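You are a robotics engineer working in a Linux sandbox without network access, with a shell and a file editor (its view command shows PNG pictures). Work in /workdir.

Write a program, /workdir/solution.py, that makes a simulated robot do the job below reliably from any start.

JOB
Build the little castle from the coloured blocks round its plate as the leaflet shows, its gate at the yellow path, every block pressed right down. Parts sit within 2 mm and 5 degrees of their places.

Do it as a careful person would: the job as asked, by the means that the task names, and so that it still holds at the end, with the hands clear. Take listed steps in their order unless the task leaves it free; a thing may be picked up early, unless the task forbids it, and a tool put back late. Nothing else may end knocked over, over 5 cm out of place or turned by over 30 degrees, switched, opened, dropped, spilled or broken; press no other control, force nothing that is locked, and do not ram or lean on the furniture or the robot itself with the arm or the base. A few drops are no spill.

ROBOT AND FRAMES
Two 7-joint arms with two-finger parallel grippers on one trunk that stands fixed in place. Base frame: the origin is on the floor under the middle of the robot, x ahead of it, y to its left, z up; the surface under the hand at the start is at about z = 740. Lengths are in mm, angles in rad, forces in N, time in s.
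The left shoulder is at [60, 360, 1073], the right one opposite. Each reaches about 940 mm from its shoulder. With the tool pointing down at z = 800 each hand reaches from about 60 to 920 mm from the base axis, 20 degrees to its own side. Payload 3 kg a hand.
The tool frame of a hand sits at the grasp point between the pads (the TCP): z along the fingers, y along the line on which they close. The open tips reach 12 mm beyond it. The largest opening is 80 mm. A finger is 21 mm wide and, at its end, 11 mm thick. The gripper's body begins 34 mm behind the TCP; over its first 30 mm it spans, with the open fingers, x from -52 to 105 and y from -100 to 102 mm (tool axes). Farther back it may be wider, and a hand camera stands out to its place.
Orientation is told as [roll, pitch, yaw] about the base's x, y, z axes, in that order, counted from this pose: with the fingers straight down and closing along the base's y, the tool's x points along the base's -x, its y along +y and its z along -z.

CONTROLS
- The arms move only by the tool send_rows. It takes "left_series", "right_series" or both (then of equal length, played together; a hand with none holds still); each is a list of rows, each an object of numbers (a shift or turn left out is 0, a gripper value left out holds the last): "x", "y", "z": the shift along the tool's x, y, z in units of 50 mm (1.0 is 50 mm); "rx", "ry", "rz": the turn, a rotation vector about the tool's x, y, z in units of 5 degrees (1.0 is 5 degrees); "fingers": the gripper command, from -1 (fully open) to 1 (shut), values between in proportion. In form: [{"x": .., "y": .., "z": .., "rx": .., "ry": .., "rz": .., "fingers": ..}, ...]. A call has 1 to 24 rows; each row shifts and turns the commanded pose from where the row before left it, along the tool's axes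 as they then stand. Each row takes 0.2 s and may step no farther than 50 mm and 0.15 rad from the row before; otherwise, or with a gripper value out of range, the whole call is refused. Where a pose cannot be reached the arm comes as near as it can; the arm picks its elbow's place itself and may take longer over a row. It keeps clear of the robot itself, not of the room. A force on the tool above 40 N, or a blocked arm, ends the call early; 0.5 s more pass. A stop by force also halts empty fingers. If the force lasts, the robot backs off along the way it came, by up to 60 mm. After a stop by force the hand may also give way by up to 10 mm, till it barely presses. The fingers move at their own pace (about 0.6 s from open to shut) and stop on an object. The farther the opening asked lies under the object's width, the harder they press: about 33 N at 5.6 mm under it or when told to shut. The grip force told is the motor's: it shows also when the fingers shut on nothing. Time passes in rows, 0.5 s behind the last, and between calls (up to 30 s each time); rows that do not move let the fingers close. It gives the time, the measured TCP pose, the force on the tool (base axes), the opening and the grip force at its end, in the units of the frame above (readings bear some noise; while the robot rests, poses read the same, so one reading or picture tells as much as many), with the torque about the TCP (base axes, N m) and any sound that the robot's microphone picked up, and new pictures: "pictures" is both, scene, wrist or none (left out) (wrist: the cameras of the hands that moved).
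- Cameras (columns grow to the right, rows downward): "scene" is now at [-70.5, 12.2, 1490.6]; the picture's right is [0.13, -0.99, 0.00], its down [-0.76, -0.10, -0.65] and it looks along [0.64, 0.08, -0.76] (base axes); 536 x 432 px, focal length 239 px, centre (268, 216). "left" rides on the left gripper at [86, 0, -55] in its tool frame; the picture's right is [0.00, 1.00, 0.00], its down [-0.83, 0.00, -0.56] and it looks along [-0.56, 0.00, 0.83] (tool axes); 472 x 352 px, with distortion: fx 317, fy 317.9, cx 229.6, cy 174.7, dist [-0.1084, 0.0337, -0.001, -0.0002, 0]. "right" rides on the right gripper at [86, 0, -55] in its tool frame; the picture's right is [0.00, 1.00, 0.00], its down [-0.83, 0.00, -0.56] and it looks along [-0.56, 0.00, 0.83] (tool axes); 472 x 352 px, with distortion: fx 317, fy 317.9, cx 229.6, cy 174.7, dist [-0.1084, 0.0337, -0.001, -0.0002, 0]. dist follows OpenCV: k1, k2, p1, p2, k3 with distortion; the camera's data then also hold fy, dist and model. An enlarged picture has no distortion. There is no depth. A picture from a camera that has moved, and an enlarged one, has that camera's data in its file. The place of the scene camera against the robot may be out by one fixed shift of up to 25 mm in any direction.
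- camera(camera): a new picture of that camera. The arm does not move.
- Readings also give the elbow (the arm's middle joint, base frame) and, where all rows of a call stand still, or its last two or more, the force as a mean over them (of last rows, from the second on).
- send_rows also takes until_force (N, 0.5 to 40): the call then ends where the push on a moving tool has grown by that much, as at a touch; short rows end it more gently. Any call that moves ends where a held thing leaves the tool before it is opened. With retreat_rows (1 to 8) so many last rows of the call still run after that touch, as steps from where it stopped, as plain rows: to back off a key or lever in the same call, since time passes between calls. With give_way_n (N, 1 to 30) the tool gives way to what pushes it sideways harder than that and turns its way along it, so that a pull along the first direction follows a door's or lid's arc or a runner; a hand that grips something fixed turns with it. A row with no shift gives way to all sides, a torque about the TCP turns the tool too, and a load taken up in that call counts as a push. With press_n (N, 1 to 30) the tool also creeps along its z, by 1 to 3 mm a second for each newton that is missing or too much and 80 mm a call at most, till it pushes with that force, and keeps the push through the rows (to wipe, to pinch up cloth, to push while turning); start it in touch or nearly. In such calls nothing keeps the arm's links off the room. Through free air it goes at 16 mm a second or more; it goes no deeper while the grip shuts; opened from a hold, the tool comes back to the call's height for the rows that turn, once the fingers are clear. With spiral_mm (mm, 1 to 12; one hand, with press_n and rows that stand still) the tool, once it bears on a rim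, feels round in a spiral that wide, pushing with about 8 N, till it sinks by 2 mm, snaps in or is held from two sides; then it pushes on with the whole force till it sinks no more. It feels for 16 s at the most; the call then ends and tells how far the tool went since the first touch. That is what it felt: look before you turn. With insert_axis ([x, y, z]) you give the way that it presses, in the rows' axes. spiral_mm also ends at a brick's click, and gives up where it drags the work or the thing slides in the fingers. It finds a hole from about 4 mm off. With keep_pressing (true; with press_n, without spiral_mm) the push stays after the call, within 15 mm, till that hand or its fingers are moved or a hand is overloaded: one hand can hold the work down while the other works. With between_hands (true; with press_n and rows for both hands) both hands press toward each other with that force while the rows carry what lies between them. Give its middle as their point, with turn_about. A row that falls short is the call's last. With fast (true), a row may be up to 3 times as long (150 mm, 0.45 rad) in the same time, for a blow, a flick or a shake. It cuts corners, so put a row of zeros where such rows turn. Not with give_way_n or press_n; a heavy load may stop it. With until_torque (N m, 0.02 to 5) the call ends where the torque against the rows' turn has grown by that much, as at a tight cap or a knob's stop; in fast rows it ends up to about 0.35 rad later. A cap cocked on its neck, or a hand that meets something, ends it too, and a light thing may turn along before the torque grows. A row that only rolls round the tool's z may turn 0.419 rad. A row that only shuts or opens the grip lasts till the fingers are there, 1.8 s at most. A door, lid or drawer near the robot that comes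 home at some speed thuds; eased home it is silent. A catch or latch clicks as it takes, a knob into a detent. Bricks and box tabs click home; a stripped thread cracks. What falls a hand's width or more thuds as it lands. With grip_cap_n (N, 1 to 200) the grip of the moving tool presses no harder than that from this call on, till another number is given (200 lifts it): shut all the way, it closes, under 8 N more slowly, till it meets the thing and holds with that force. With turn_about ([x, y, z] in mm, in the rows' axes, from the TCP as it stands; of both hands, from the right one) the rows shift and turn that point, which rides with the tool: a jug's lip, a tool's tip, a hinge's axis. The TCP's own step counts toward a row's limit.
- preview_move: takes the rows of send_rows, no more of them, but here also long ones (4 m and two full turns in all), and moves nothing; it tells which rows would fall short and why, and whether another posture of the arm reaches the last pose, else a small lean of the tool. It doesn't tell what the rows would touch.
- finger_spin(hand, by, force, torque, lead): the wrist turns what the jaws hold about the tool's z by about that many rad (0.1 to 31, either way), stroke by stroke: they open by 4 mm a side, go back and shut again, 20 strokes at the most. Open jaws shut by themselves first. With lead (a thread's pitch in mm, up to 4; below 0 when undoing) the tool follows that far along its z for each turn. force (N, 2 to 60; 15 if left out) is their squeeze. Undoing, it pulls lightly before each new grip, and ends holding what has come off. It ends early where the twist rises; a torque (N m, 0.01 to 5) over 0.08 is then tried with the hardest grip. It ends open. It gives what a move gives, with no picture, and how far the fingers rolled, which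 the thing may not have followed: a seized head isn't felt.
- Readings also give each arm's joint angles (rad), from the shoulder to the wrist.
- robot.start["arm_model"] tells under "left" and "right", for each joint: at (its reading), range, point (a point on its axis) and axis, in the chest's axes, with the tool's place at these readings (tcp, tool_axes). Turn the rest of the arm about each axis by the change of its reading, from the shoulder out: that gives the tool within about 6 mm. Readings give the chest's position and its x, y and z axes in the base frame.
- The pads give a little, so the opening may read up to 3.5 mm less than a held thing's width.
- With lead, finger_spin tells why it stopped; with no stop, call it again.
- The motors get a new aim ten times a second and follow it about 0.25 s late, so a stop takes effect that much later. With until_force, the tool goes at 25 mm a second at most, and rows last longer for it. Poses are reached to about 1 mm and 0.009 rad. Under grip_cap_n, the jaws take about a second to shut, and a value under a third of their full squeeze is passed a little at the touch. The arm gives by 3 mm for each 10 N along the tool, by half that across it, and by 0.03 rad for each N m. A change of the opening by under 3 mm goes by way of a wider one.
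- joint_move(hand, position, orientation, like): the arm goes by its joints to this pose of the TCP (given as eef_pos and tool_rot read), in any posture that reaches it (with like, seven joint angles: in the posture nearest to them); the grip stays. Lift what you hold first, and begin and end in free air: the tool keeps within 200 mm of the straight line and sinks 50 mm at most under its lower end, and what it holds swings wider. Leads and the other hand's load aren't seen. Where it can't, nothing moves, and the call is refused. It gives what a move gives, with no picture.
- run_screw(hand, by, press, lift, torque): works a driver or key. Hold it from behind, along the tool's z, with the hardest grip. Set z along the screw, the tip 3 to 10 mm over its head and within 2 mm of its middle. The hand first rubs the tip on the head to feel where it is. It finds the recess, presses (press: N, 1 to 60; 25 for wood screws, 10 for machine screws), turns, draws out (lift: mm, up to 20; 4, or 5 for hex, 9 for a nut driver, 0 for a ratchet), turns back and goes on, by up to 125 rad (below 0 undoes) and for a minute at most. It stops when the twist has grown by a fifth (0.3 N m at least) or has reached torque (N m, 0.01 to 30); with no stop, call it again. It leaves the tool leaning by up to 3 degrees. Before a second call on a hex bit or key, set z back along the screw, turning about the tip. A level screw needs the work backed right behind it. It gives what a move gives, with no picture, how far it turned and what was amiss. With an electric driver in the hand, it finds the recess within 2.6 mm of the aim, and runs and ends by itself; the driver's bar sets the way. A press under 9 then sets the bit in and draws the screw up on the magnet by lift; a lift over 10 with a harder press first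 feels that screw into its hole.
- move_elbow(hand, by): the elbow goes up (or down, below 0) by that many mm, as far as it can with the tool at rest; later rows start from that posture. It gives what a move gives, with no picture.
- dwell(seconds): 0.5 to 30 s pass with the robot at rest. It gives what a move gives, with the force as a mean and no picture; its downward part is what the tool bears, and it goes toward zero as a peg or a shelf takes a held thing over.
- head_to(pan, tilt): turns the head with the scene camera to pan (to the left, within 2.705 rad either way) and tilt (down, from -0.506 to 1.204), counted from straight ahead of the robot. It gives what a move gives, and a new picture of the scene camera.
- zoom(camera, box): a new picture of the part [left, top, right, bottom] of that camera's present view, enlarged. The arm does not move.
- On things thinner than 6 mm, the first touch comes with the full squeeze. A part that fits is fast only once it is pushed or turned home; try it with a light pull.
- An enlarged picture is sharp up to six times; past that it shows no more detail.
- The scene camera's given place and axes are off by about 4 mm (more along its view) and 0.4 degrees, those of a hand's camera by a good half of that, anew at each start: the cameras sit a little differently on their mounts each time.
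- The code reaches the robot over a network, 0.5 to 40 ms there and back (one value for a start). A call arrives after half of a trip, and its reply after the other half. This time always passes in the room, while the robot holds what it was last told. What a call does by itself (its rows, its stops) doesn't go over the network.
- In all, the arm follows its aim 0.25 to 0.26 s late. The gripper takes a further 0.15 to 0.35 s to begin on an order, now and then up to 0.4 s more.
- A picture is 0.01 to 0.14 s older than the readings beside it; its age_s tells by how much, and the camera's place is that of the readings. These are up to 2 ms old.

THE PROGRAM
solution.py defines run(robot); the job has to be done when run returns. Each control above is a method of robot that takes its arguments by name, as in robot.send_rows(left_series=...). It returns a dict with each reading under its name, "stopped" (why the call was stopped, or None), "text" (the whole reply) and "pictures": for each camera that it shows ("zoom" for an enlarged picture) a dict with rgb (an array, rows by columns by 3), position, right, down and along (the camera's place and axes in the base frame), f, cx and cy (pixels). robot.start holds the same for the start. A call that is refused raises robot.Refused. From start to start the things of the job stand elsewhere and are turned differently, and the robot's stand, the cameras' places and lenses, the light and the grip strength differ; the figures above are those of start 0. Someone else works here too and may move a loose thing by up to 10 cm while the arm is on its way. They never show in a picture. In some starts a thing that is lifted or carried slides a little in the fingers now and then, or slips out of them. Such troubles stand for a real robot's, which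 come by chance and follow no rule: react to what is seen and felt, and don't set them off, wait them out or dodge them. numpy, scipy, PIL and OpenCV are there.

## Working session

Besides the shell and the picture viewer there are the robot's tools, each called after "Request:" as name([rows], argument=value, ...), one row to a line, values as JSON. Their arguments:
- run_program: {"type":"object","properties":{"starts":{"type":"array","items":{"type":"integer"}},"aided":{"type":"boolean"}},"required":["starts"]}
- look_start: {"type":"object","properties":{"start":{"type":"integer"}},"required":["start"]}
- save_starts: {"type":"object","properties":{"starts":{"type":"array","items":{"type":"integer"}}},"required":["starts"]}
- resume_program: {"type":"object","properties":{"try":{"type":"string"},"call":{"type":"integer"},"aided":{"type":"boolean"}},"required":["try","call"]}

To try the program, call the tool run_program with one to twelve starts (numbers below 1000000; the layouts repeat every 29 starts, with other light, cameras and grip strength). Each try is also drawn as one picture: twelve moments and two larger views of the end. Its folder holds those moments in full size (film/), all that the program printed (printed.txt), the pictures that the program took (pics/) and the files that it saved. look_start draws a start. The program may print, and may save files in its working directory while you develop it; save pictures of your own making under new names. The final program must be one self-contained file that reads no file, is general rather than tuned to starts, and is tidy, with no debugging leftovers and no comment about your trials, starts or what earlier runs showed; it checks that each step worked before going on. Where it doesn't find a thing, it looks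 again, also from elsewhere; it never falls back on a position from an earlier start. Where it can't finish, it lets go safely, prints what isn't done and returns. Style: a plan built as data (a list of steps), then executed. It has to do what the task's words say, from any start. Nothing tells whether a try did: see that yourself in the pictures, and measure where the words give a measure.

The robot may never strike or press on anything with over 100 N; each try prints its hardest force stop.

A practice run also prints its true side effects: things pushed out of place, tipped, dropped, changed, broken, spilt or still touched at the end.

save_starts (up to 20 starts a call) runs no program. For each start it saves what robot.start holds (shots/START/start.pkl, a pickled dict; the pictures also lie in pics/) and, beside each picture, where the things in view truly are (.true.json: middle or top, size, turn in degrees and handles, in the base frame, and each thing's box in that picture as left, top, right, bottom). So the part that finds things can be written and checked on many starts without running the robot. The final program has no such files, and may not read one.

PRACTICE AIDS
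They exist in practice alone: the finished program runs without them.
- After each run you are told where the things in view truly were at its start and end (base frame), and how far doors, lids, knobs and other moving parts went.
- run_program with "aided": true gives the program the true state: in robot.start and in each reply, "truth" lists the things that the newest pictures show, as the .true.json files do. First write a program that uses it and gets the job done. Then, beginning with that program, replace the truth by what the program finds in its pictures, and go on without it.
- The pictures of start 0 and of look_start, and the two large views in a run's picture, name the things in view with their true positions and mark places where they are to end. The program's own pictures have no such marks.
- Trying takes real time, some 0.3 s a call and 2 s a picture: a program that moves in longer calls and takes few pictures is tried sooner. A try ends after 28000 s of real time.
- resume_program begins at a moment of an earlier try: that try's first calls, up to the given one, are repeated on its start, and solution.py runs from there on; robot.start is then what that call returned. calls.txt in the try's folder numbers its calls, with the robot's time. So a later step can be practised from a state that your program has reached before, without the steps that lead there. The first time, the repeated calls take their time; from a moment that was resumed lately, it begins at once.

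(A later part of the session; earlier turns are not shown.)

```bash
cd /workdir; cat src/d_world.py src/c_arm.py
```

```text
# ---------------------------------------------------------------- the table

ASIDE, BEHIND = 710.0, 510.0  # how far from the plate's middle the arms may go

# Views in search of the plate: the head's pan and tilt, then the hand's pitch.
SEARCH_VIEWS = [(0.0, 0.87, 0.45), (-0.4, 0.8, 0.15), (0.4, 0.8, 0.7)]
# Views of the plate for calibration: yaw from the way out of the shoulder, pitch, distance.
PLATE_VIEWS = [(0.0, 0.45, 340), (1.2, 0.0, 300), (-1.3, 0.2, 300), (-2.7, 0.4, 300)]
# Rounds of views of the table, as places in the plate's frame. The later ones serve if a block is missing.
TABLE_VIEWS = [[(x, y) for y, xs in ((390, (0, 220)), (130, (220, 0)), (-130, (0, 220)), (-390, (220, 0))) for x in xs],
               [(x, y) for y in (480, 240, 0, -240, -480) for x in (-110, 110, 320)]]

# Views of a block that has fallen: yaw from the middle of the wrist's range, pitch.
STRAY_VIEWS = [(-2.4, -0.15), (-1.2, -0.15), (0.0, -0.15), (0.6, 0.55), (1.2, -0.15), (2.4, -0.15)]


class Site:
    """What stands on the table, and safe ways for the hands among it."""

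    def __init__(self, robot):
        self.robot = robot
        self.arms = [Arm(robot, "left"), Arm(robot, "right")]
        self.plate = self.leaflet = None
        self.table = None  # its outline
        self.loose, self.built = [], []
        self.bumps = []  # grips on the way to which the hand met something
        self.calibrated = self.surveyed = False

    def seat(self, slot):
        """The block of a slot, in its place."""
        back = slot.runs == "back"
        middle = (slot.studs - 1) / 2
        x = FIRST_ROW + PITCH * (slot.row + middle * back)
        y = PITCH * (3.5 - slot.column - middle * (not back))
        return Block(slot.colour, slot.studs, self.plate @ level(x, y, COURSE * slot.course, 0 if back else np.pi / 2))

    def fixtures(self):
        boxes = [(frame(), (200, -1500, 0), (1500, 1500, TABLE_Z))]
        if self.plate is not None:
            across = stud_places(8)[-1] + STUD_HALF
            boxes += [(self.plate, (-PLATE_HALF[0], -PLATE_HALF[1], -PLATE_THICK), (*PLATE_HALF, 0)),
                      (self.plate, (FIRST_ROW - STUD_HALF, -across, 0),
                       (FIRST_ROW + 3 * PITCH + STUD_HALF, across, HEIGHT - COURSE))]
        if self.leaflet is not None:
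            boxes.append((self.leaflet @ spin((0, LEAFLET_LEAN, 0)), (-4, -LEAFLET_HALF - 4, -5),
                          (150, LEAFLET_HALF + 4, LEAFLET_LENGTH + 4)))
        return boxes

    def bounds(self):
        """Beyond the space that the job needs there may be walls."""
        if self.plate is None:
            return []
        x, y = self.plate[:2, 3]
        return [(frame(), (-500, max(y + ASIDE, 620), 0), (1500, 2000, 2000)),
                (frame(), (-500, -2000, 0), (1500, min(y - ASIDE, -620), 2000)),
                (frame(), (x + BEHIND, -2000, 0), (2000, 2000, 2000))]

    def obstacles(self, arm, loose=None, parked=True):
        """All that this arm must keep clear of, with the other hand at its rest or where it is now."""
        other, = without(self.arms, arm)
        other_arm = [(other.rest if parked else other.aim, (-90, -120, -330), (120, 120, 30)),
                     (frame(other.shoulder), (-170, -170, -350), (170, 170, 400))]
        blocks = self.built + (self.loose if loose is None else loose)
        return Boxes(self.fixtures() + self.bounds() + other_arm + boxes_of(blocks))

    def route(self, arm, start, goal, gap, load=None, parked=True):
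        """Stations on a short way up, across and down that has room to spare; None if there is none."""
        obstacles = self.obstacles(arm, parked=parked)

        def room(pose):
            return obstacles.gaps(arm.spheres(pose, gap, load)).min() if arm.reaches(pose, 6) else -np.inf

        def raised(pose, height, inward):
            outward = (pose[:3, 3] - arm.shoulder) * (1, 1, 0)
            inward = min(inward / np.linalg.norm(outward), max(1 - 450 / np.linalg.norm(outward), 0))
            return lifted(frame(-inward * outward) @ pose, max(height - pose[2, 3], 0))

        least = min(room(start) - 2, room(goal) - 2, 8)
        best, lowest = None, np.inf
        for rise, inward in itertools.product((0, 30, 70, 120, 180, 250), (0, 60, 180)):
            height = min(start[2, 3], goal[2, 3]) + rise
            stations = [raised(start, height, inward), raised(goal, height, inward), goal]
            legs = [leg for leg in zip([start] + stations, stations) if max(apart(*leg)) > 0.01]
            cost = sum(apart(*leg)[0] for leg in legs)
            for pose in (pose for leg in legs for pose in arm.way(*leg, 25, 0.25)):
                if cost < lowest:
                    free = room(pose)
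                    cost += max(35 - free, 0) ** 2 / 6 if free > least else np.inf
            if cost < lowest:
                best, lowest = [second for _, second in legs], cost
        return best

    def follow_route(self, arm, goal, gap):
        stations = self.route(arm, arm.aim, goal, max(arm.gap, gap or 0), arm.load, parked=False)
        if stations is None:
            raise Mishap("no clear way for the %s hand" % arm.name)
        for station in stations:
            arm.move(station, gap)

    def travel(self, arm, goal, gap=None):
        """Take a hand through free air to a pose, with the other one out of the way and the elbow up."""
        self.park(without(self.arms, arm))
        self.follow_route(arm, goal, gap)
        if arm.twist() > 0.7:
            arm.raise_elbow()
        if arm.twist() > 1.0 and arm.load is None:
            self.follow_route(arm, arm.aloft(goal), gap)
            arm.untwist(arm.aim)
            self.follow_route(arm, goal, gap)

    def park(self, arms):
        for arm in arms:
            if apart(arm.aim, arm.rest)[0] > 10:
                self.follow_route(arm, arm.rest, OPEN if arm.load is None else None)
                if arm.twist() > 0.15:
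                    arm.untwist(arm.rest)

    def view(self, arm, target, distance, yaw, pitch, on_plate=False):
        """Pictures of a point: one, from nearer the shoulder if need be, or none."""
        rotation = pointing_down(0, pitch, yaw)
        pose = frame(-rotation @ transform(arm.mount, (0, 0, distance)), rotation)
        axis = np.cross(target - arm.shoulder, (0, 0, 1))
        obstacles = self.obstacles(arm)
        for swing in np.arange(0, 0.8, 0.15):
            goal = frame(target, turn(swing * axis / np.linalg.norm(axis))) @ pose
            if arm.reaches(goal, -10) and obstacles.gaps(arm.spheres(goal, OPEN)).min() > 40:
                self.travel(arm, goal, OPEN)
                return [arm.look(target if on_plate else None)]
        return []

    def margin(self, point):
        """How far a point lies within the table's edge."""
        return cv2.pointPolygonTest(self.table, tuple(point[:2]), True)

    def nearest_arm(self, point):
        return min(self.arms, key=lambda arm: np.linalg.norm(point - arm.shoulder))

    def find_plate(self):
        """Spot the plate with the head, then measure it and calibrate the hands' cameras on it."""
        self.plate = None
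        self.park(self.arms)
        for pan, tilt, pitch in SEARCH_VIEWS:
            data = self.robot.head_to(pan=pan, tilt=tilt)["pictures"]["scene"]
            gains = white_balance(data, (380, -450), (850, 450), WOOD_CHROMA)
            rough = spot_plate(Picture(data, gains), (250, -600), (950, 600))
            if rough is None:
                continue
            middle = rough[:3, 3]
            for picture in self.view(self.nearest_arm(middle), middle, 400, heading(rough), pitch, on_plate=True):
                self.plate = spot_plate(picture, middle[:2] - 260, middle[:2] + 260)
            if self.plate is not None:
                break
        else:
            raise Mishap("the plate is not to be seen")
        albums, middle = [], self.plate[:3, 3]
        for arm in self.arms:
            outward = np.arctan2(*(middle - arm.shoulder)[1::-1])
            albums.append([picture for yaw, pitch, distance in PLATE_VIEWS for picture in self.view(
                arm, middle, distance, outward + arm.side * yaw, pitch, on_plate=True)])
        self.plate, mounts = calibrate(albums, self.plate)
        for arm, mount in zip(self.arms, mounts):
            arm.mount = mount
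        self.calibrated = True

    def missing(self):
        """How many blocks of each kind are neither built in nor known to be loose."""
        return Counter(map(kind, PLAN)) - Counter(map(kind, self.loose + self.built))

    def known(self, blocks):
        """All that has a colour, for telling it from what is unknown."""
        return [(PATH_SHAPE, self.plate, [YELLOW]), (LEAFLET_SHAPE, self.leaflet, COLOURS)] + [
            (block.shape, block.pose, GUISES[block.colour]) for block in blocks]

    def survey(self):
        """Find the leaflet and all loose blocks afresh."""
        pictures = []
        earlier = None if self.table is None else [block for block in self.loose if block.standing()]
        middle = self.plate[:2, 3]
        region = middle - (280, 680), middle + (480, 680)
        for places in TABLE_VIEWS:
            for x, y in places:
                target = transform(self.plate, (x, y, 0))
                pictures += self.view(self.nearest_arm(target), target, 450, heading(self.plate), 0.55)
            leaflet = find_leaflet(pictures, self.plate)
            self.leaflet = self.leaflet if leaflet is None else leaflet
            if self.leaflet is not None:
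                self.loose = find_blocks(pictures, Map(*region, 3.0), Boxes(self.fixtures()), self.built)
                self.find_strays(pictures, Map(*region, 6.0), self.doubtful(pictures, earlier))
                if not self.missing():
                    break
        if self.leaflet is None:
            raise Mishap("the leaflet is not to be seen")
        if self.table is None:
            things = Boxes(self.fixtures()[1:2] + boxes_of(self.loose))
            self.table = find_table(pictures, Map(middle - (PLATE_HALF[0] + 40, 680), region[1], 6.0), things)
        self.surveyed = True

    def doubtful(self, pictures, earlier):
        """The loose blocks that suit the pictures poorly, weren't there earlier, or are one too many of their kind."""
        wanted = Counter(map(kind, PLAN)) - Counter(map(kind, self.built))
        flaws = {}
        for block in self.loose:
            agreement = match(block, best_views(pictures, block.centre()), without(self.loose + self.built, block))
            new = earlier is not None and not any(
                kind(other) == kind(block) and np.linalg.norm(other.centre() - block.centre()) < 5 for other in earlier)
            flaws[block] = 1 - agreement.fill + agreement.spill + new
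        doubtful = []
        for block in sorted(self.loose, key=flaws.get):
            wanted[kind(block)] -= 1
            if flaws[block] > 0.1 or wanted[kind(block)] < 0:
                doubtful.append(block)
        return doubtful

    def find_strays(self, pictures, grid, doubtful):
        """Look closely at whatever isn't plainly a block that stands on the table."""
        self.loose = [block for block in self.loose if block not in doubtful]
        for colour, _ in list(self.missing().elements()):
            others = self.loose + self.built
            known = self.known(others)
            point = spot_stray(grid, colour, pictures, known)
            if point is None:
                continue
            arm = self.nearest_arm(point)
            middle = arm.angles(frame(point, pointing_down(0, 0, 0)))[2]
            close = [picture for yaw, pitch in STRAY_VIEWS for picture in (
                self.view(arm, point, 280, middle + yaw, pitch)
                or self.view(arm, point, 380, middle + yaw, pitch + 0.2))]
            close += best_views(pictures, point)[:max(4 - len(close), 0)]
            nearer = spot_stray(Map(point[:2] - 90, point[:2] + 90, 4.0), colour, close, known)
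            sizes = [studs for other, studs in self.missing() if other == colour]
            solids = Boxes(self.fixtures()[:2] + boxes_of(others))
            block = fit_stray(colour, sizes, point if nearer is None else nearer, close, known, solids, others)
            self.loose += [] if block is None else [block]
        for block in doubtful:
            if self.missing()[kind(block)] and not any(
                    other.colour == block.colour and np.linalg.norm(other.centre() - block.centre()) < 30
                    for other in self.loose):
                block.examined = True
                self.loose.append(block)

    def confirm(self, block, picture):
        """Measure a loose block in a close picture, and check that nothing near it has moved."""
        others = without(self.loose + self.built, block)
        measured = settle(block, [picture], (6, 3, 2, 1.2, 1.2), others)
        agreement = match(measured, [picture], others)
        scale = picture.scale(block.centre())
        around = picture.silhouette([corners((-60, -60, -25), (60, 60, 0))], frame(block.centre()))
        strange = np.isin(unexplained(picture, self.known(others + [measured]), 5 * scale), list(COLOURS)) & around
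        if block.examined:
            as_known = agreement.fill > 0.85 and agreement.spill < 0.2
        else:
            as_known = agreement.fill > 0.93 and agreement.spill < 0.05 and strange.sum() < 200 * scale ** 2
        if not as_known or agreement.seen < 300:
            self.loose.remove(block)
            raise Mishap("the block, or something near it, is not where it was")
        block.pose = measured.pose


# ---------------------------------------------------------------- the arms

NOMINAL_MOUNT = frame((86, 0, -55), turn((0, -0.597, 0)) @ turn((0, 0, np.pi / 2)))
UPPER_ARM, FOREARM, FOREARM_KINK, WRIST_OFFSET, HAND_LENGTH = 326.6, 392.8, 0.212, 88.0, 207.0
OPEN = 80.0
STEEPEST = 1.3  # lean of the tool
ALOFT = 1070.0  # at this height a hand near its shoulder is far from all on the table

# stretch: from the shoulder; bend: how far the hand is from folding outward; roll: from the middle of its range.
Wrist = namedtuple("Wrist", "centre axis stretch bend roll")


def finger_shape(gap):
    """Both fingers in the tool's frame: each a tip and a shank that flares outward."""
    inner = gap / 2
    tip = corners((-10.5, inner, -5), (10.5, inner + 13, 12))
    shank = np.array([(x, inner + y, z) for x in (-10.5, 10.5)
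                      for y, z in ((7, -3), (13, -3), (26, -25), (26, -36), (12, -36))], float)
    return [part * (1, side, 1) for part in (tip, shank) for side in (1, -1)]


@lru_cache(None)
def hand_spheres(gap):
    """The hand as spheres (x, y, z, radius) in the tool's frame."""
    groups = []
    for part in finger_shape(gap):
        between = (part[:, None] + part[None]).reshape(-1, 3) / 2
        groups.append((np.unique(between, axis=0), 0))
    groups += [(surface((-30, -94, -42), (30, 94, -42), 16), 8),
               (surface((-39, -88, -60), (35, 88, -60), 26), 14),
               (surface((-35, -82, -86), (33, 82, -86), 34), 20),
               (surface((-45, -14, -53), (-45, 14, -53), 14), 9),
               (surface((82, -5, -68), (96, 5, -52), 16), 13),
               (np.array([(40, 0, -90), (62, 0, -77)]), 13),
               (np.array([(0, 0, z) for z in (-120, -160, -200, -250)]), 60),
               (np.array([(52, 52, -135), (52, -52, -135), (-52, 52, -135), (-52, -52, -135)]), 36)]
    return np.vstack([np.c_[points, np.full(len(points), radius)] for points, radius in groups])


class Arm:
    """One arm: where it is, where it was told to be, and how it gets elsewhere."""

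    def __init__(self, robot, name):
        self.robot, self.name = robot, name
        self.side = 1 if name == "left" else -1
        self.shoulder = np.array([60.0, 360.0 * self.side, 1073.0])
        self.rest = frame((320, 480 * self.side, ALOFT), pointing_down(0, 0, 0))
        self.mount = NOMINAL_MOUNT
        self.gains = np.ones(3)  # of its camera's colours
        self.load = None  # the block in the fingers, posed in the tool's frame
        self.held_gap = OPEN  # the opening with which it was taken
        self.read(robot.start)
        self.aim = self.tool

    def read(self, reply):
        self.tool = frame(reply[self.name + "_eef_pos"], pointing_down(*reply[self.name + "_tool_rot"]))
        self.gap = reply[self.name + "_finger_gap"]
        self.joints = reply[self.name + "_joint angles"]

    def look(self, plate=None):
        """A picture. Given the plate's middle, the camera's colours are first set by its grey."""
        data = self.robot.camera(camera=self.name)["pictures"][self.name]
        if plate is not None:
            self.gains = white_balance(data, plate[:2] - 80, plate[:2] + 80, PLATE_CHROMA)
        return Picture(data, self.gains, self)

    def angles(self, pose):
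        """The tool's lean from straight down, its yaw as the wrist counts it, and the middle of that range."""
        lean = unit(cross(DOWN, pose[:3, 2])) * lean_of(pose)
        upright = turn(-lean) @ pose[:3, :3]
        outward = pose[:3, 3] - self.shoulder
        middle = np.arctan2(outward[1], outward[0]) - self.side * np.pi / 4
        return lean, middle + wrap(np.arctan2(-upright[0, 1], upright[1, 1]) - middle), middle

    def wrist(self, pose):
        """The wrist's state for a pose of the tool, with the elbow up."""
        along = pose[:3, 2]
        behind = pose[:3, 3] - HAND_LENGTH * along
        sideways = unit(cross(behind - self.shoulder, DOWN))
        offset = unit(cross(sideways, along))
        for _ in range(2):
            line = behind + WRIST_OFFSET * offset - self.shoulder
            stretch = np.sqrt(line @ line)
            corner = np.arccos(min((FOREARM ** 2 + stretch ** 2 - UPPER_ARM ** 2) / (2 * FOREARM * stretch), 1))
            forearm = turn(sideways * (corner + FOREARM_KINK)) @ line / stretch
            inward = cross(sideways, forearm)
            bend = along @ inward, along @ sideways
            offset = unit(cross(cross(forearm, max(bend[0], 0.35) * inward + bend[1] * sideways), along))
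        roll = np.arctan2(cross(pose[:3, 0], offset) @ along, pose[:3, 0] @ offset)
        return Wrist(self.shoulder + line, cross(along, offset), stretch,
                     bend[0] - min(abs(bend[1]), 0.4), wrap(roll + self.side * np.pi / 4))

    def reaches(self, pose, slack=0.0):
        wrist = self.wrist(pose)
        return (225 - slack < wrist.stretch < 710 + slack and wrist.bend > -0.2 - slack / 50
                and abs(wrist.roll) < 2.65 + slack / 50 and lean_of(pose) < STEEPEST + slack / 50)

    def spheres(self, pose, gap, load=None):
        """The hand, its load, the wrist's fork and the lowest place of the forearm, with the tool at this pose."""
        local = hand_spheres(round(gap))
        if load is not None:
            local = np.vstack([local, np.pad(load.points(), ((0, 0), (0, 1)))])
        wrist = self.wrist(pose)
        fork = wrist.centre + np.outer((-85, 85), wrist.axis)
        forearm = wrist.centre + np.outer(np.linspace(0, 0.5, 6), self.shoulder - wrist.centre)
        radii = np.r_[local[:, 3], np.full(2, 55 + 50 * lean_of(pose)), np.full(6, 65)]
        return np.c_[np.vstack([transform(pose, local[:, :3]), fork, forearm]), radii]

    def between(self, start, goal, shares):
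        """Poses on the straight way from start to goal, turning the way that the wrist allows."""
        (lean, yaw, _), (goal_lean, goal_yaw, _) = self.angles(start), self.angles(goal)
        return [frame(start[:3, 3] + share * (goal[:3, 3] - start[:3, 3]),
                      turn(lean + share * (goal_lean - lean)) @ pointing_down(0, 0, yaw + share * (goal_yaw - yaw)))
                for share in shares]

    def steps(self, start, goal, length, angle):
        """How many steps of this length and angle the way takes."""
        (lean, yaw, _), (goal_lean, goal_yaw, _) = self.angles(start), self.angles(goal)
        turning = np.linalg.norm(goal_lean - lean) + abs(goal_yaw - yaw)
        return int(np.ceil(max(np.linalg.norm(goal[:3, 3] - start[:3, 3]) / length, turning / angle, 1)))

    def way(self, start, goal, length, angle):
        count = self.steps(start, goal, length, angle)
        return self.between(start, goal, np.arange(1, count + 1) / count)

    def rows(self, poses):
        rows = []
        for before, after in zip([self.aim] + poses, poses):
            step = inverse(before) @ after
            numbers = np.r_[step[:3, 3] / 50, np.degrees(turn_vector(step[:3, :3])) / 5]
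            rows.append(dict(zip(("x", "y", "z", "rx", "ry", "rz"), numbers.round(6).tolist())))
        return rows

    def can_follow(self, stations):
        """Whether the robot says that it can pass through these poses in turn."""
        poses = []
        for start, goal in zip([self.aim] + stations, stations):
            poses += self.way(start, goal, 400, 1.2)
        try:
            reply = self.robot.preview_move(**{self.name + "_series": self.rows(poses[:24])})
        except self.robot.Refused:
            return True
        return "fall short" not in reply["text"]

    def send(self, poses, gap=None, **options):
        """Run through the poses, one a row. Gives the reason if the robot stopped early."""
        for first in range(0, len(poses), 24):
            batch = poses[first:first + 24]
            rows = self.rows(batch)
            if gap is not None:
                rows[0]["fingers"] = 1 - 2 * min(gap, OPEN) / OPEN
            reply = self.robot.send_rows(**{self.name + "_series": rows}, **options)
            self.read(reply)
            short = "out of reach" in reply["text"]
            self.aim = self.tool if reply["stopped"] or short else batch[-1]
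            if reply["stopped"] or short:
                return reply["stopped"] or "a pose is out of reach"
        return None

    def move(self, goal, gap=None):
        """Go straight to a pose through free air, starting and ending gently."""
        count = self.steps(self.aim, goal, 31, 0.093) + 1
        shares = np.arange(1, count + 1) / count
        reason = self.send(self.between(self.aim, goal, shares ** 2 * (3 - 2 * shares)), gap)
        if reason:
            raise Mishap(reason)
        if apart(self.tool, goal)[0] > 5:
            self.aim = self.tool

    def trim(self, goal, tolerance):
        """Bring the measured pose over the goal."""
        for _ in range(3):
            shift, error = goal[:3, 3] - self.tool[:3, 3], turn_vector(goal[:3, :3] @ self.tool[:3, :3].T)
            angle = np.linalg.norm(error)
            if np.hypot(*shift[:2]) < tolerance and angle < 0.018 * tolerance:
                break
            share = 1.0 if angle > 0.02 else 0.5 if angle > 0.006 else 0.0
            self.move(frame(self.aim[:3, 3] + shift * (1, 1, 0), turn(share * error) @ self.aim[:3, :3]))

    def feel(self, direction, stages, force):
        """Advance by stages of (distance, step) till the push has grown by force. Gives whether it did."""
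        marks = np.cumsum(np.concatenate([
            np.full(int(np.ceil(distance / step)), distance / np.ceil(distance / step)) for distance, step in stages]))
        reason = self.send([frame(mark * np.array(direction)) @ self.aim for mark in marks], until_force=force)
        if reason and "force" not in reason:
            raise Mishap(reason)
        return bool(reason)

    def fingers(self, gap):
        self.send([self.aim], gap)

    def twist(self):
        """How far the elbow has wandered to one side."""
        return abs(self.joints[2])

    def raise_elbow(self):
        reply = self.robot.move_elbow(hand=self.name, by=150)
        self.read(reply)
        if reply["stopped"]:
            self.aim = self.tool
            raise Mishap(reply["stopped"])

    def cramped(self):
        """Whether the arm is at the end of its reach or of a joint."""
        ranges = np.array(self.robot.start["arm_model"][self.name]["range"])
        return np.abs(ranges.T - self.joints).min() < 0.03 or not self.reaches(self.aim, 6)

    def aloft(self, goal):
        """A pose high up between the shoulder and the goal, where the arm may swing freely."""
        outward = (goal[:3, 3] - self.shoulder)[:2]
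        x, y = self.shoulder[:2] + outward * min(480 / np.linalg.norm(outward), 1)
        _, yaw, middle = self.angles(goal)
        return frame((x, y, ALOFT), pointing_down(0, 0, np.clip(yaw, middle - 2.4, middle + 2.4)))

    def untwist(self, goal):
        """Swing to a pose aloft, if the robot will, with the elbow over the line from the shoulder to the hand."""
        outward = goal[:3, 3] - self.shoulder
        azimuth, yaw = np.arctan2(outward[1], outward[0]), self.angles(goal)[1]
        like = [-self.side * azimuth, -0.6, 0, 2.6, 0, 1.1, self.side * (yaw - azimuth)]
        try:
            reply = self.robot.joint_move(hand=self.name, position=goal[:3, 3].tolist(),
                                          orientation=[0, 0, float(wrap(yaw))], like=[float(angle) for angle in like])
        except self.robot.Refused:
            return
        self.read(reply)
        self.aim = self.tool if reply["stopped"] else goal
        if reply["stopped"]:
            raise Mishap(reply["stopped"])

    def escape(self):
        """Work the hand straight up, bit by bit if need be, and swing into an easy posture there."""
        for _ in range(20):
            if self.aim[2, 3] < ALOFT - 20:
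                self.send(self.way(self.aim, lifted(self.aim, ALOFT - self.aim[2, 3]), 20, 1))
        self.untwist(self.aloft(self.aim))
```

```bash
cd /workdir; cat src/b_vision.py
```

```text
# ---------------------------------------------------------------- pictures

def classify(chroma, clipped):
    """Label pixels by their colour ratios, which light and shade hardly change. Clipped ones lack some red."""
    redness, yellowness = chroma[..., 0], chroma[..., 1]
    labels = np.full(redness.shape, WOOD, np.uint8)
    labels[redness + yellowness < 0.45] = GREY
    labels[yellowness - 2 * redness > 0.6] = YELLOW
    labels[redness < np.where(labels == YELLOW, -0.1, -0.24)] = GREEN
    labels[clipped & (labels != YELLOW) & (yellowness > 0.17)] = WOOD
    labels[yellowness < np.clip(0.8 * redness - 0.08, -0.1, -0.01)] = BLUE
    labels[redness > np.clip(1.6 * yellowness, 0.45, 0.72)] = RED
    return labels


def sample(image, pixels, interpolation=cv2.INTER_NEAREST, outside=UNSEEN):
    if not pixels.size:
        return np.zeros(pixels.shape[:-1] + image.shape[2:], image.dtype)
    pixels = pixels.astype(np.float32)
    return cv2.remap(image, pixels[..., 0], pixels[..., 1], interpolation, borderValue=outside)


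def grown(mask, radius):
    return cv2.distanceTransform((~mask).astype(np.uint8), cv2.DIST_L2, 3) <= radius


class Picture:
    """An undistorted, labelled picture. A hand's picture is placed by the tool and the arm's mount."""

    def __init__(self, data, gains=(1, 1, 1), arm=None):
        self.focal = np.array([data["f"], data.get("fy", data["f"])])
        self.middle = np.array([data["cx"], data["cy"]]) - 0.5
        rgb = data["rgb"]
        if data.get("dist") is not None:
            matrix = np.vstack([np.c_[np.diag(self.focal), self.middle], (0, 0, 1)])
            rgb = cv2.undistort(rgb, matrix, np.array(data["dist"], float))
        self.clipped = rgb[..., 0] > 249
        self.rgb = rgb * np.array(gains, np.float32)
        self.logs = np.log(cv2.GaussianBlur(self.rgb, (0, 0), 0.7) + 4)
        self.chroma = -np.diff(self.logs, axis=2)
        self.labels = classify(self.chroma, self.clipped)
        if arm is None:
            self.camera = frame(data["position"], np.c_[data["right"], data["down"], data["along"]])
        else:
            self.tool = arm.tool
            self.camera = arm.tool @ arm.mount
            fingers = grown(self.silhouette(finger_shape(arm.gap + 3), arm.tool), 14)
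            self.labels[fingers & np.isin(self.labels, BACKGROUND)] = UNSEEN

    def pixels(self, points):
        """Where points given in the camera's frame show."""
        return points[..., :2] / np.maximum(points[..., 2:], 5.0) * self.focal + self.middle

    def project(self, points):
        return self.pixels(transform(inverse(self.camera), points))

    def scale(self, point):
        """Pixels per mm at a point."""
        return self.focal[0] / max(transform(inverse(self.camera), point)[2], 30.0)

    def shows(self, point, margin=0.0):
        pixel, border = self.project(point), margin * self.scale(point)
        return bool(np.all(pixel > border) and np.all(pixel < np.array(self.labels.shape[::-1]) - border))

    def fill(self, parts):
        mask = np.zeros(self.labels.shape, np.uint8)
        for pixels in parts:
            hull = cv2.convexHull(np.clip(pixels * 16, -3e5, 3e5).round().astype(np.int32))
            cv2.fillConvexPoly(mask, hull, 1, shift=4)
        return mask

    def silhouette(self, shape, pose):
        return self.fill([self.project(transform(pose, part)) for part in shape]) > 0

    def outline(self, shape, relative):
        """Points on the outline of a shape posed in the camera's frame, with their pixels and normals."""
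        parts = [self.pixels(transform(relative, part)) for part in shape]
        points, normals = [], []
        for part, pixels in zip(shape, parts):
            first = cv2.convexHull(pixels.astype(np.float32), returnPoints=False)[:, 0]
            second = np.roll(first, -1)
            sides = pixels[second] - pixels[first]
            lengths = np.hypot(*sides.T) + 1e-9
            ends = np.cumsum(lengths)
            marks = np.arange(1.0, ends[-1], max(3.0, ends[-1] / 400))
            side = np.searchsorted(ends, marks)
            back = ((ends[side] - marks) / lengths[side])[:, None]
            points.append(part[first[side]] * back + part[second[side]] * (1 - back))
            normals.append(sides[side, ::-1] * (1, -1) / lengths[side, None])
        points, normals = np.vstack(points), np.vstack(normals)
        pixels = self.pixels(transform(relative, points))
        free = sample(self.fill(parts), (pixels + 2.5 * normals)[None])[0] == 0
        return points[free], pixels[free], normals[free]

    def edges(self, pixels, normals, inside, outside, reach, rim):
        """How far along each normal the nearest change from inside to outside lies; nan for none.

        The labels may end up to rim short of it, where glare or grazing light bleach a block.
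        With no labels given for outside, any clear step in colour counts.
        """
        def profile(image, offsets, interpolation=cv2.INTER_LINEAR):
            return sample(image, pixels[:, None] + normals[:, None] * offsets[..., None], interpolation)

        def jumps_in(image, offsets):
            values = profile(image, offsets)
            return np.linalg.norm(values[:, 6:] - values[:, :-6], axis=2)

        steps = np.arange(-reach - rim - 3, reach + 3.1, 0.5)
        labels = profile(self.labels, steps, cv2.INTER_NEAREST)
        within = np.isin(labels, inside)
        windows = np.lib.stride_tricks.sliding_window_view
        if outside is None:
            jumps = windows(jumps_in(self.logs, steps), 6, 1)
            changes = (jumps.argmax(2) == 2) & (jumps[..., 2] > 0.2) & within[:, :-11] & (labels[:, 11:] != UNSEEN)
        else:
            beyond = np.isin(labels, outside)
            changes = windows(within, 12, 1)[..., :6].all(2) & ~within[:, 6:-5] & windows(beyond, 12, 1)[..., 9:].all(2)
        places = steps[5:-6] + 0.25
        offsets = places[np.where(changes, np.abs(places), np.inf).argmin(1)]
        if rim:
            steps = np.arange(-3, rim + 2, 0.5)
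            jumps = jumps_in(self.chroma, offsets[:, None] + steps)
            clear = jumps >= np.maximum(0.45 * jumps.max(1, keepdims=True), 0.1)
            clear[:, 1:] &= jumps[:, 1:] >= jumps[:, :-1]
            offsets = offsets + np.where(clear, steps[3:-3], 0).max(1)
        for _ in range(2):
            colours = profile(self.rgb, offsets[:, None] + np.arange(-2.5, 2.6, 0.5))
            colours = colours - colours[:, -1:]
            contrast = (colours[:, 0] ** 2).sum(1)
            share = np.clip((colours * colours[:, :1]).sum(2) / (contrast[:, None] + 1), 0, 1)
            offsets = offsets + share.sum(1) / 2 - 2.75
        return np.where(changes.any(1) & (contrast > 100) & (np.abs(offsets) < reach + 1), offsets, np.nan)


# A shape seen in a picture: relative(values) is its pose in the camera's frame, inside and outside are
# the labels at its outline, and screen holds what may hide it. A block's colour ends somewhere between
# two outlines: leeway is 1 for the inner one and -1 for the outer one.
Sight = namedtuple("Sight", "picture shape relative inside outside leeway screen", defaults=(0, None))


def find_outline(sight, values, reach):
    """The outline points of a sight that meet an edge within reach (mm), their normals and those edges."""
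    picture, relative = sight.picture, sight.relative(values)
    points, pixels, normals = picture.outline(sight.shape, relative)
    if len(points) and sight.screen is not None:
        shown = ~sight.screen.hide(transform(picture.camera @ relative, points), picture.camera[:3, 3])
        points, pixels, normals = points[shown], pixels[shown], normals[shown]
    if not len(points):
        return points, normals, pixels, 1.0
    scale = picture.focal[0] / max(relative[2, 3], 30.0)
    span = max(3.0, reach * scale)
    rim = abs(sight.leeway) * BLEACHED_RIM * scale
    offsets = picture.edges(pixels, normals, sight.inside, sight.outside, span, rim)
    met = offsets * sight.leeway < 1 + scale
    return points[met], normals[met], pixels[met] + normals[met] * offsets[met, None], span


def fit(start, spreads, sights, reaches):
    """Adjust the values until the outlines lie on the pictures' edges.

    Gives the values and the number of outline points that agree with them.
    """
    start = np.array(start, float)
    values, stiffness, agreeing = start.copy(), 1 / np.array(spreads, float) ** 2, 0
    for reach in reaches:
        outlines = [find_outline(sight, values, reach) for sight in sights]

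        def misfit(trial):
            return np.concatenate([np.zeros(0)] + [
                ((sight.picture.pixels(transform(sight.relative(trial), points)) - edges) * normals).sum(1)
                for sight, (points, normals, edges, _) in zip(sights, outlines)])

        errors = misfit(values)
        if len(errors) < 10:
            return values, 0
        tolerance = np.concatenate([np.full(len(points), span / 4) for points, _, _, span in outlines])
        slopes = np.stack([(misfit(values + 1e-4 * axis) - errors) / 1e-4 for axis in np.eye(len(values))], 1)
        step = np.zeros(len(values))
        for _ in range(8):
            weights = 1 / (1 + ((errors + slopes @ step) / tolerance) ** 2)
            step = -np.linalg.solve(slopes.T @ (slopes * weights[:, None]) + np.diag(stiffness),
                                    slopes.T @ (weights * errors) + stiffness * (values - start))
        values = values + step
        agreeing = int((np.abs(errors + slopes @ step) < 2 * tolerance).sum())
    return values, agreeing


def fit_block(block, pose_of, spreads, pictures, reaches, others=()):
    """The block in that pose_of(values) which suits the pictures best, and how many outline points agree."""
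    outside = [label for label in (*BACKGROUND, *COLOURS) if label != block.colour]
    screen = Boxes(boxes_of(others)) if others else None
    sights = [Sight(picture, shape, lambda values, view=inverse(picture.camera): view @ pose_of(values),
                    [block.colour], outside, leeway, screen)
              for picture in pictures for shape, leeway in ((block.shape, -1), (block.crown(), 1))]
    values, agreeing = fit(np.zeros(len(spreads)), spreads, sights, reaches)
    return block.at(pose_of(values)), agreeing


def fit_held(load, picture):
    """How a held block (posed in the tool's frame) sits between the pads, where it can only slide and swing.

    None if it isn't there.
    """
    def pose_of(values):
        return frame(values[:3], turn((0, values[3], 0))) @ load.pose

    view = inverse(picture.camera) @ picture.tool
    sight = Sight(picture, load.shape, lambda values: view @ pose_of(values), [load.colour, WOOD], None)
    best = (70, load.pose)  # with less of an outline than this, it is taken to sit as before
    for along, down, swing in itertools.product((0, -5, 5), (0, 6, 12, 18), (0, -0.12, 0.12)):
        values, agreeing = fit((along, 0, down, swing), (1, 0.5, 1, 0.02), [sight], (3, 2, 1, 1))
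        _, pixels, normals = picture.outline(load.shape, sight.relative(values))
        within, beyond = sample(picture.labels, np.array([pixels - 4 * normals, pixels + 4 * normals])) == load.colour
        merit = (agreeing + (within & ~beyond).sum()) * (1.25 if along == down == swing == 0 else 1)
        best = max(best, (merit, pose_of(values * (1, 0, 1, 1))), key=lambda pair: pair[0])
    return load.at(best[1]) if match(load.at(picture.tool @ best[1]), [picture]).fill > 0.9 else None


def sliding(pose, pivot):
    """Poses reached by shifting along x and y and turning about the upright through pivot."""
    return lambda values: level(*(pivot + (values[0], values[1], 0)), values[2]) @ frame(-pivot) @ pose


Match = namedtuple("Match", "seen fill spill gain")


def match(block, pictures, others=()):
    """How well a block explains the pictures.

    seen: the area of its colour in its silhouettes; fill: the share of that against plain background
    on its crown; spill: the share of its surroundings with its colour that no other block accounts for.
    """
    own = pale = empty = spilt = around = 0.0
    for picture in pictures:
        scale = picture.scale(block.centre())
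        inside = picture.silhouette(block.shape, block.pose)
        coloured = picture.labels == block.colour
        lacking = picture.silhouette(block.crown(), block.pose) & (picture.labels <= GREY)
        pale += lacking.sum() / scale ** 2
        empty += (lacking & ~grown(coloured, 1 + BLEACHED_RIM * scale)).sum() / scale ** 2
        for other in others:
            if other.colour == block.colour and np.linalg.norm(other.centre() - block.centre()) < 250:
                coloured &= ~grown(picture.silhouette(other.shape, other.pose), 1 + scale)
        ring = grown(inside, 1 + 6 * scale) & ~grown(inside, 1 + 1.5 * scale)
        own += (inside & coloured).sum() / scale ** 2
        spilt += (ring & coloured).sum() / scale ** 2
        around += ring.sum() / scale ** 2
    return Match(own, own / (own + empty + 1), spilt / (around + 1), own - pale - empty)


class Map:
    """A grid of cells on a level plane."""

    def __init__(self, low, high, cell):
        self.low, self.cell = np.array(low, float), cell
        self.x, self.y = np.meshgrid(np.arange(low[0], high[0], cell), np.arange(low[1], high[1], cell), indexing="ij")

    def points(self, z):
        return np.stack([self.x, self.y, np.full(self.x.shape, z)], -1)

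    def labels(self, picture, z):
        return sample(picture.labels, picture.project(self.points(z)))

    def search(self, layers, patterns, radius, yaws, window=np.s_[:, :]):
        """The (x, y, yaw) at which the patterns, functions of local x and y, suit their layers best."""
        ticks = np.arange(-(radius // self.cell), radius // self.cell + 1) * self.cell
        x, y = np.meshgrid(ticks, ticks, indexing="ij")
        best = (-np.inf,)
        for yaw in yaws:
            local = np.cos(yaw) * x + np.sin(yaw) * y, np.cos(yaw) * y - np.sin(yaw) * x
            score = sum(cv2.filter2D(layer[window].astype(np.float32), -1, pattern(*local).astype(np.float32),
                                     borderType=cv2.BORDER_CONSTANT) for layer, pattern in zip(layers, patterns))
            cell = np.unravel_index(score.argmax(), score.shape)
            best = max(best, (score[cell], self.x[window][cell], self.y[window][cell], yaw))
        return best[1:]


def white_balance(data, low, high, usual):
    """The gains that give its usual chroma to the colour that prevails on a part of the table."""
    picture = Picture(data)
    pixels = picture.project(Map(low, high, 4.0).points(TABLE_Z))
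    usable = sample(np.uint8(~picture.clipped), pixels, outside=0) > 0
    chroma = sample(picture.chroma, pixels)[usable]
    prevailing = np.median(chroma, 0)
    for _ in range(4):
        distances = np.linalg.norm(chroma - prevailing, axis=1)
        prevailing = np.median(chroma[distances < distances.min() + 0.12], 0)
    redness, yellowness = prevailing - usual
    return np.exp([-redness, 0, yellowness])


def rectangle(x, y, low, high, half_y):
    return (x >= low) & (x <= high) & (np.abs(y) <= half_y)


def spot_plate(picture, low, high):
    """Roughly where the grey plate with its yellow path lies."""
    grid = Map(low, high, 4.0)
    labels = grid.labels(picture, TABLE_Z + PLATE_THICK)
    half_x, half_y = PLATE_HALF

    def plate(x, y):
        return 2.0 * rectangle(x, y, -half_x, half_x, half_y) - rectangle(x, y, -half_x - 30, half_x + 30, half_y + 30)

    def path(x, y):
        return 4.0 * rectangle(x, y, -half_x, PATH_DEPTH - half_x, PATH_HALF)

    grey = (labels == GREY) - 1.0 * (labels == WOOD)
    x, y, yaw = grid.search([grey, (labels == YELLOW) - 0.5 * (labels == GREY)], [plate, path], 220,
                            np.radians(np.arange(-180, 180, 4)))
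    pose = level(x, y, TABLE_Z + PLATE_THICK, yaw)
    for shape, colours in ((PLATE_SHAPE, [GREY]), (PATH_SHAPE, PATH_GUISES)):
        shown = picture.labels[picture.silhouette(shape, pose)]
        if np.isin(shown, colours).sum() <= 0.3 * len(shown):
            return None
    return pose


def calibrate(albums, plate):
    """The plate's pose and the cameras' mounts that together explain each hand's pictures of the plate."""
    def plate_of(values):
        return level(*(plate[:3, 3] + values[:3]), heading(plate) + values[3])

    def mount_of(values, hand):
        shift, angles = values[4:].reshape(-1, 2, 3)[hand]
        return NOMINAL_MOUNT @ frame(shift, turn(angles))

    sights = []
    for hand, album in enumerate(albums):
        for picture in album:
            def relative(values, tool=picture.tool, hand=hand):
                return inverse(tool @ mount_of(values, hand)) @ plate_of(values)
            sights += [Sight(picture, PLATE_SHAPE, relative, [GREY], [WOOD]),
                       Sight(picture, PATH_SHAPE, relative, PATH_GUISES, [GREY])]
    spreads = [10, 10, 0.1, 0.1] + ([1] * 3 + [0.003] * 3) * len(albums)
    values, agreeing = fit(np.zeros(len(spreads)), spreads, sights, (14, 9, 5, 3, 2, 2))
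    if agreeing < 60 * len(sights) or min(map(len, albums)) < 2:
        raise Mishap("the plate's outline is not clear in the hands' pictures")
    return plate_of(values), [mount_of(values, hand) for hand in range(len(albums))]


def find_leaflet(pictures, plate):
    """The pose of the leaflet, from its pale lower edge behind the plate."""
    grid = Map(plate[:2, 3] + (PLATE_HALF[0], -600), plate[:2, 3] + (650, 600), 4.0)
    views = [grid.labels(picture, TABLE_Z + 2) for picture in pictures]
    pale, wood = (sum(1.0 * (labels == label) for labels in views) for label in BACKGROUND[::-1])
    layer = (pale - 2 * wood) / (pale + 2 * wood + 0.5)

    def edge(x, y):
        return 2.0 * rectangle(x, y, 0, 30, LEAFLET_HALF) - rectangle(x, y, -30, 30, LEAFLET_HALF + 30)

    x, y, yaw = grid.search([layer], [edge], 250, heading(plate) + np.radians(np.arange(-40, 41, 2)))
    pose = level(x, y, TABLE_Z + 2, yaw)
    pose_of = sliding(pose, pose[:3, 3])
    sights = [Sight(picture, LEAFLET_SHAPE, lambda values, view=inverse(picture.camera): view @ pose_of(values),
                    [GREY], [WOOD]) for picture in pictures if picture.shows(pose[:3, 3], -100)]
    values, agreeing = fit(np.zeros(3), (10, 10, 0.1), sights, (10, 6, 3))
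    return pose_of(values) if agreeing > 60 else None


def find_table(pictures, grid, things):
    """The outline of as much of the table's top as the pictures show: the wood that the things stand on."""
    points = grid.points(TABLE_Z)
    near = things.distance(points.reshape(-1, 3)).reshape(grid.x.shape) < 25
    wood = np.array([grid.labels(picture, TABLE_Z) == WOOD for picture in pictures])
    redness = np.array([sample(picture.chroma, picture.project(points))[..., 0] for picture in pictures])
    alike = wood & (np.abs(redness - np.median(redness[wood & near])) < 0.14)
    parts = ndimage.label(ndimage.binary_opening(2 * alike.sum(0) > wood.sum(0), np.ones((7, 7))))[0]
    return cv2.convexHull(points[near | np.isin(parts, parts[near & (parts > 0)])][:, :2].astype(np.float32))


def resting(studs):
    """The ways in which a block can rest on the table: upright, on either end, on either side, upside down."""
    middle, quarter = frame((0, 0, -COURSE / 2)), np.pi / 2
    return [frame((0, 0, TABLE_Z))] + [
        frame((0, 0, TABLE_Z + height), turn(way * quarter * np.array(axis))) @ middle
        for height, axis in ((half_length(studs), (0, 1, 0)), (WIDTH / 2, (1, 0, 0))) for way in (1, -1)
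    ] + [frame((0, 0, TABLE_Z + HEIGHT), turn((np.pi, 0, 0)))]


def best_views(pictures, point):
    def slant(picture):
        ray = point - picture.camera[:3, 3]
        return np.linalg.norm(ray) ** 2 / -ray[2]
    return sorted((picture for picture in pictures if picture.shows(point)), key=slant)[:4]


def settle(block, pictures, reaches, others):
    """The block, slid on the table to where its outline suits the pictures."""
    return fit_block(block, sliding(block.pose, block.centre()), (8, 8, 0.3), pictures, reaches, others)[0]


def identify(grid, patch, window, colour, pictures, others):
    """The upright block that best explains a patch of footprint, if any does."""
    views = best_views(pictures, grid.points(TABLE_Z + 25)[patch].mean(0))
    trials = []
    for studs in sorted({slot.studs for slot in PLAN if slot.colour == colour}):
        def footprint(x, y, half=half_length(studs)):
            return rectangle(x, y, -half, half, WIDTH / 2)

        x, y, yaw = grid.search([2.0 * patch - 1], [footprint], 72, np.radians(np.arange(0, 180, 7.5)), window)
        for offset in np.radians((0, 30, 60) if studs == 1 else (0,)):
            block = settle(Block(colour, studs, level(x, y, TABLE_Z, yaw + offset)), views, (8, 6, 4, 3, 2), others)
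            trials.append((match(block, views, others), block))
    agreement, block = max(trials, key=lambda trial: trial[0].gain)
    return block if agreement.fill > 0.8 and agreement.spill < 0.5 and agreement.seen > 600 else None


def find_blocks(pictures, grid, fixed, built):
    """The blocks that stand on the table, found where all views agree that a column is filled with one colour."""
    votes = np.zeros((UNSEEN + 1, *grid.x.shape))
    for picture in pictures:
        castle = np.zeros(picture.labels.shape, bool)
        for block in built:
            castle |= picture.silhouette(block.shape, block.pose)
        bleached = grown(np.isin(picture.labels, list(COLOURS)), 3) & (picture.labels <= GREY)
        labels = np.where(grown(castle, 2) | bleached, UNSEEN, picture.labels).astype(np.uint8)
        for height in (30, 34, 38):
            shown = sample(labels, picture.project(grid.points(TABLE_Z + height)))
            votes += shown == np.arange(UNSEEN + 1)[:, None, None]
    free = fixed.distance(grid.points(TABLE_Z + 5).reshape(-1, 3)).reshape(grid.x.shape) > 0
    leading = votes[RED:UNSEEN].argmax(0) + RED
    blocks = []
    for colour in COLOURS:
        filled = free & (leading == colour) & (votes[colour] >= 2) & (votes[colour] > 3 * (votes[WOOD] + votes[GREY]))
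        while True:
            filled = cv2.morphologyEx(filled.astype(np.uint8), cv2.MORPH_OPEN, np.ones((3, 3), np.uint8))
            count, parts, stats, _ = cv2.connectedComponentsWithStats(filled, connectivity=4)
            if count < 2 or stats[1:, cv2.CC_STAT_AREA].max() * grid.cell ** 2 < 350:
                break
            largest = 1 + stats[1:, cv2.CC_STAT_AREA].argmax()
            left, top, width, height = stats[largest, :4]
            window = np.s_[max(top - 25, 0):top + height + 25, max(left - 25, 0):left + width + 25]
            patch = parts == largest
            block = identify(grid, patch, window, colour, pictures, blocks + built)
            if block is not None:
                covered = Boxes(block.boxes()).distance(grid.points(TABLE_Z + 27)[patch]) < 7
                if covered.any():
                    blocks.append(block)
                    patch[patch] = covered
            filled[patch] = 0
    return blocks


def unexplained(picture, known, margin=3):
    """A picture's labels without what the known things, each a (shape, pose, colours), account for."""
    hidden = grown(np.isin(picture.labels, list(COLOURS)), 2) & (picture.labels <= GREY)
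    for shape, pose, colours in known:
        hidden |= grown(picture.silhouette(shape, pose), margin) & np.isin(picture.labels, [*colours, *BACKGROUND])
    return np.where(hidden, UNSEEN, picture.labels).astype(np.uint8)


def evidence(grid, heights, colour, pictures, known):
    """For each cell at each height, the votes for an unknown thing of that colour, less those against it."""
    worth = np.zeros(UNSEEN + 1, np.float32)
    worth[colour], worth[list(BACKGROUND)] = 1, -2
    votes = np.zeros((*grid.x.shape, len(heights)), np.float32)
    for picture in pictures:
        image = worth[unexplained(picture, known)]
        for layer, height in enumerate(heights):
            votes[..., layer] += sample(image, picture.project(grid.points(height)), outside=0)
    return votes


def spot_stray(grid, colour, pictures, known):
    """Roughly where an unknown thing of this colour lies, at whatever height; None if nowhere."""
    heights = np.arange(TABLE_Z + 4, TABLE_Z + 260, grid.cell)
    votes = evidence(grid, heights, colour, pictures, known)
    votes = ndimage.uniform_filter(votes, int(12 // grid.cell) * 2 + 1, mode="constant", cval=-1)
    best = np.unravel_index(votes.argmax(), votes.shape)
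    if votes[best] < 0.8:
        return None
    parts = ndimage.label(votes > 0.6 * votes[best])[0]
    cells = np.argwhere(parts == parts[best]).mean(0)
    return np.r_[grid.low, heights[0]] + grid.cell * cells


def rough_poses(studs, point, colour, pictures, known, fixed):
    """Poses, all different, in which a block lies best within what the pictures show near a point."""
    grid = Map(point[:2] - 130, point[:2] + 130, 4.0)
    heights = point[2] + np.arange(-130, 130, grid.cell)
    votes = evidence(grid, heights, colour, pictures, known)
    for layer, height in enumerate(heights):
        votes[..., layer][fixed.distance(grid.points(height).reshape(-1, 3)).reshape(grid.x.shape) < 0] = -len(pictures)
    votes = ndimage.uniform_filter(votes, 2)
    half = half_length(studs) - 3
    body = np.vstack([surface((-half, -13, 3), (half, 13, COURSE - 3), 13)]
                     + [surface((x - 6, -6, HEIGHT - 6), (x + 6, 6, HEIGHT - 6), 12) for x in stud_places(studs)])
    body = body - (0, 0, HEIGHT / 2)
    rotations = Rotation.random(4000, random_state=0).as_matrix()
    cells = np.round(body @ rotations.transpose(0, 2, 1) / grid.cell + 32.5).astype(int)
    shifts = np.array(list(itertools.product(range(-6, 7, 2), repeat=3)))
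    strides = np.array([votes.shape[1] * votes.shape[2], votes.shape[2], 1])
    indices = cells @ strides
    scores = np.array([votes.ravel()[indices + shift].mean(1) for shift in shifts @ strides])
    chosen = []
    for index in np.argsort(-scores.max(0)):
        if all(np.abs(np.diag(rotations[index].T @ other[:3, :3])).min() < 0.93 for other in chosen):
            chosen.append(frame(point + grid.cell * shifts[scores[:, index].argmax()], rotations[index]))
            if len(chosen) == 6:
                break
    return [pose @ spin((flip, 0, 0)) @ frame((0, 0, -HEIGHT / 2)) for pose in chosen for flip in (0, np.pi)]


def floating(pose, pivot):
    """Poses reached by any shift and any turn about pivot."""
    return lambda values: frame(pivot + values[:3], turn(values[3:])) @ frame(-pivot) @ pose


def fit_stray(colour, sizes, point, pictures, known, fixed, others):
    """The block, lying anyhow, that best explains the pictures of a point; None if none does."""
    screen = Boxes(boxes_of(others)) if others else None
    outside = [label for label in (*BACKGROUND, *COLOURS) if label != colour]
    maps = [unexplained(picture, known) for picture in pictures]

    def refined(block, reaches):
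        pose_of = floating(block.pose, block.centre())
        sights = [Sight(picture, block.shape, lambda values, view=inverse(picture.camera): view @ pose_of(values),
                        [colour], outside, 0, screen) for picture in pictures]
        return block.at(pose_of(fit(np.zeros(6), (5, 5, 5, 0.15, 0.15, 0.15), sights, reaches)[0]))

    def gain(block):
        total = 0.0
        for picture, labels in zip(pictures, maps):
            inside = labels[picture.silhouette(block.shape, block.pose)]
            total += ((inside == colour).sum() - (inside <= GREY).sum()) / picture.scale(point) ** 2
        return total

    trials = [refined(Block(colour, studs, pose), (9, 7, 5, 3))
              for studs in sizes for pose in rough_poses(studs, point, colour, pictures, known, fixed)]
    block = max((refined(block, (4, 3, 2, 2)) for block in sorted(trials, key=gain)[-4:]), key=gain)
    for rest in resting(block.studs):
        if rest[2, :3] @ block.pose[2, :3] > 0.99 and abs(block.at(rest).centre()[2] - block.centre()[2]) < 3.5:
            pose = level(0, 0, 0, heading(block.pose @ inverse(rest))) @ rest
            block = block.at(frame((block.centre() - block.at(pose).centre()) * (1, 1, 0)) @ pose)
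            block = settle(block, pictures, (3, 2), others)
    agreement = match(block, pictures, others)
    block.examined = True
    return block if agreement.fill > 0.8 and agreement.seen > 600 else None
```

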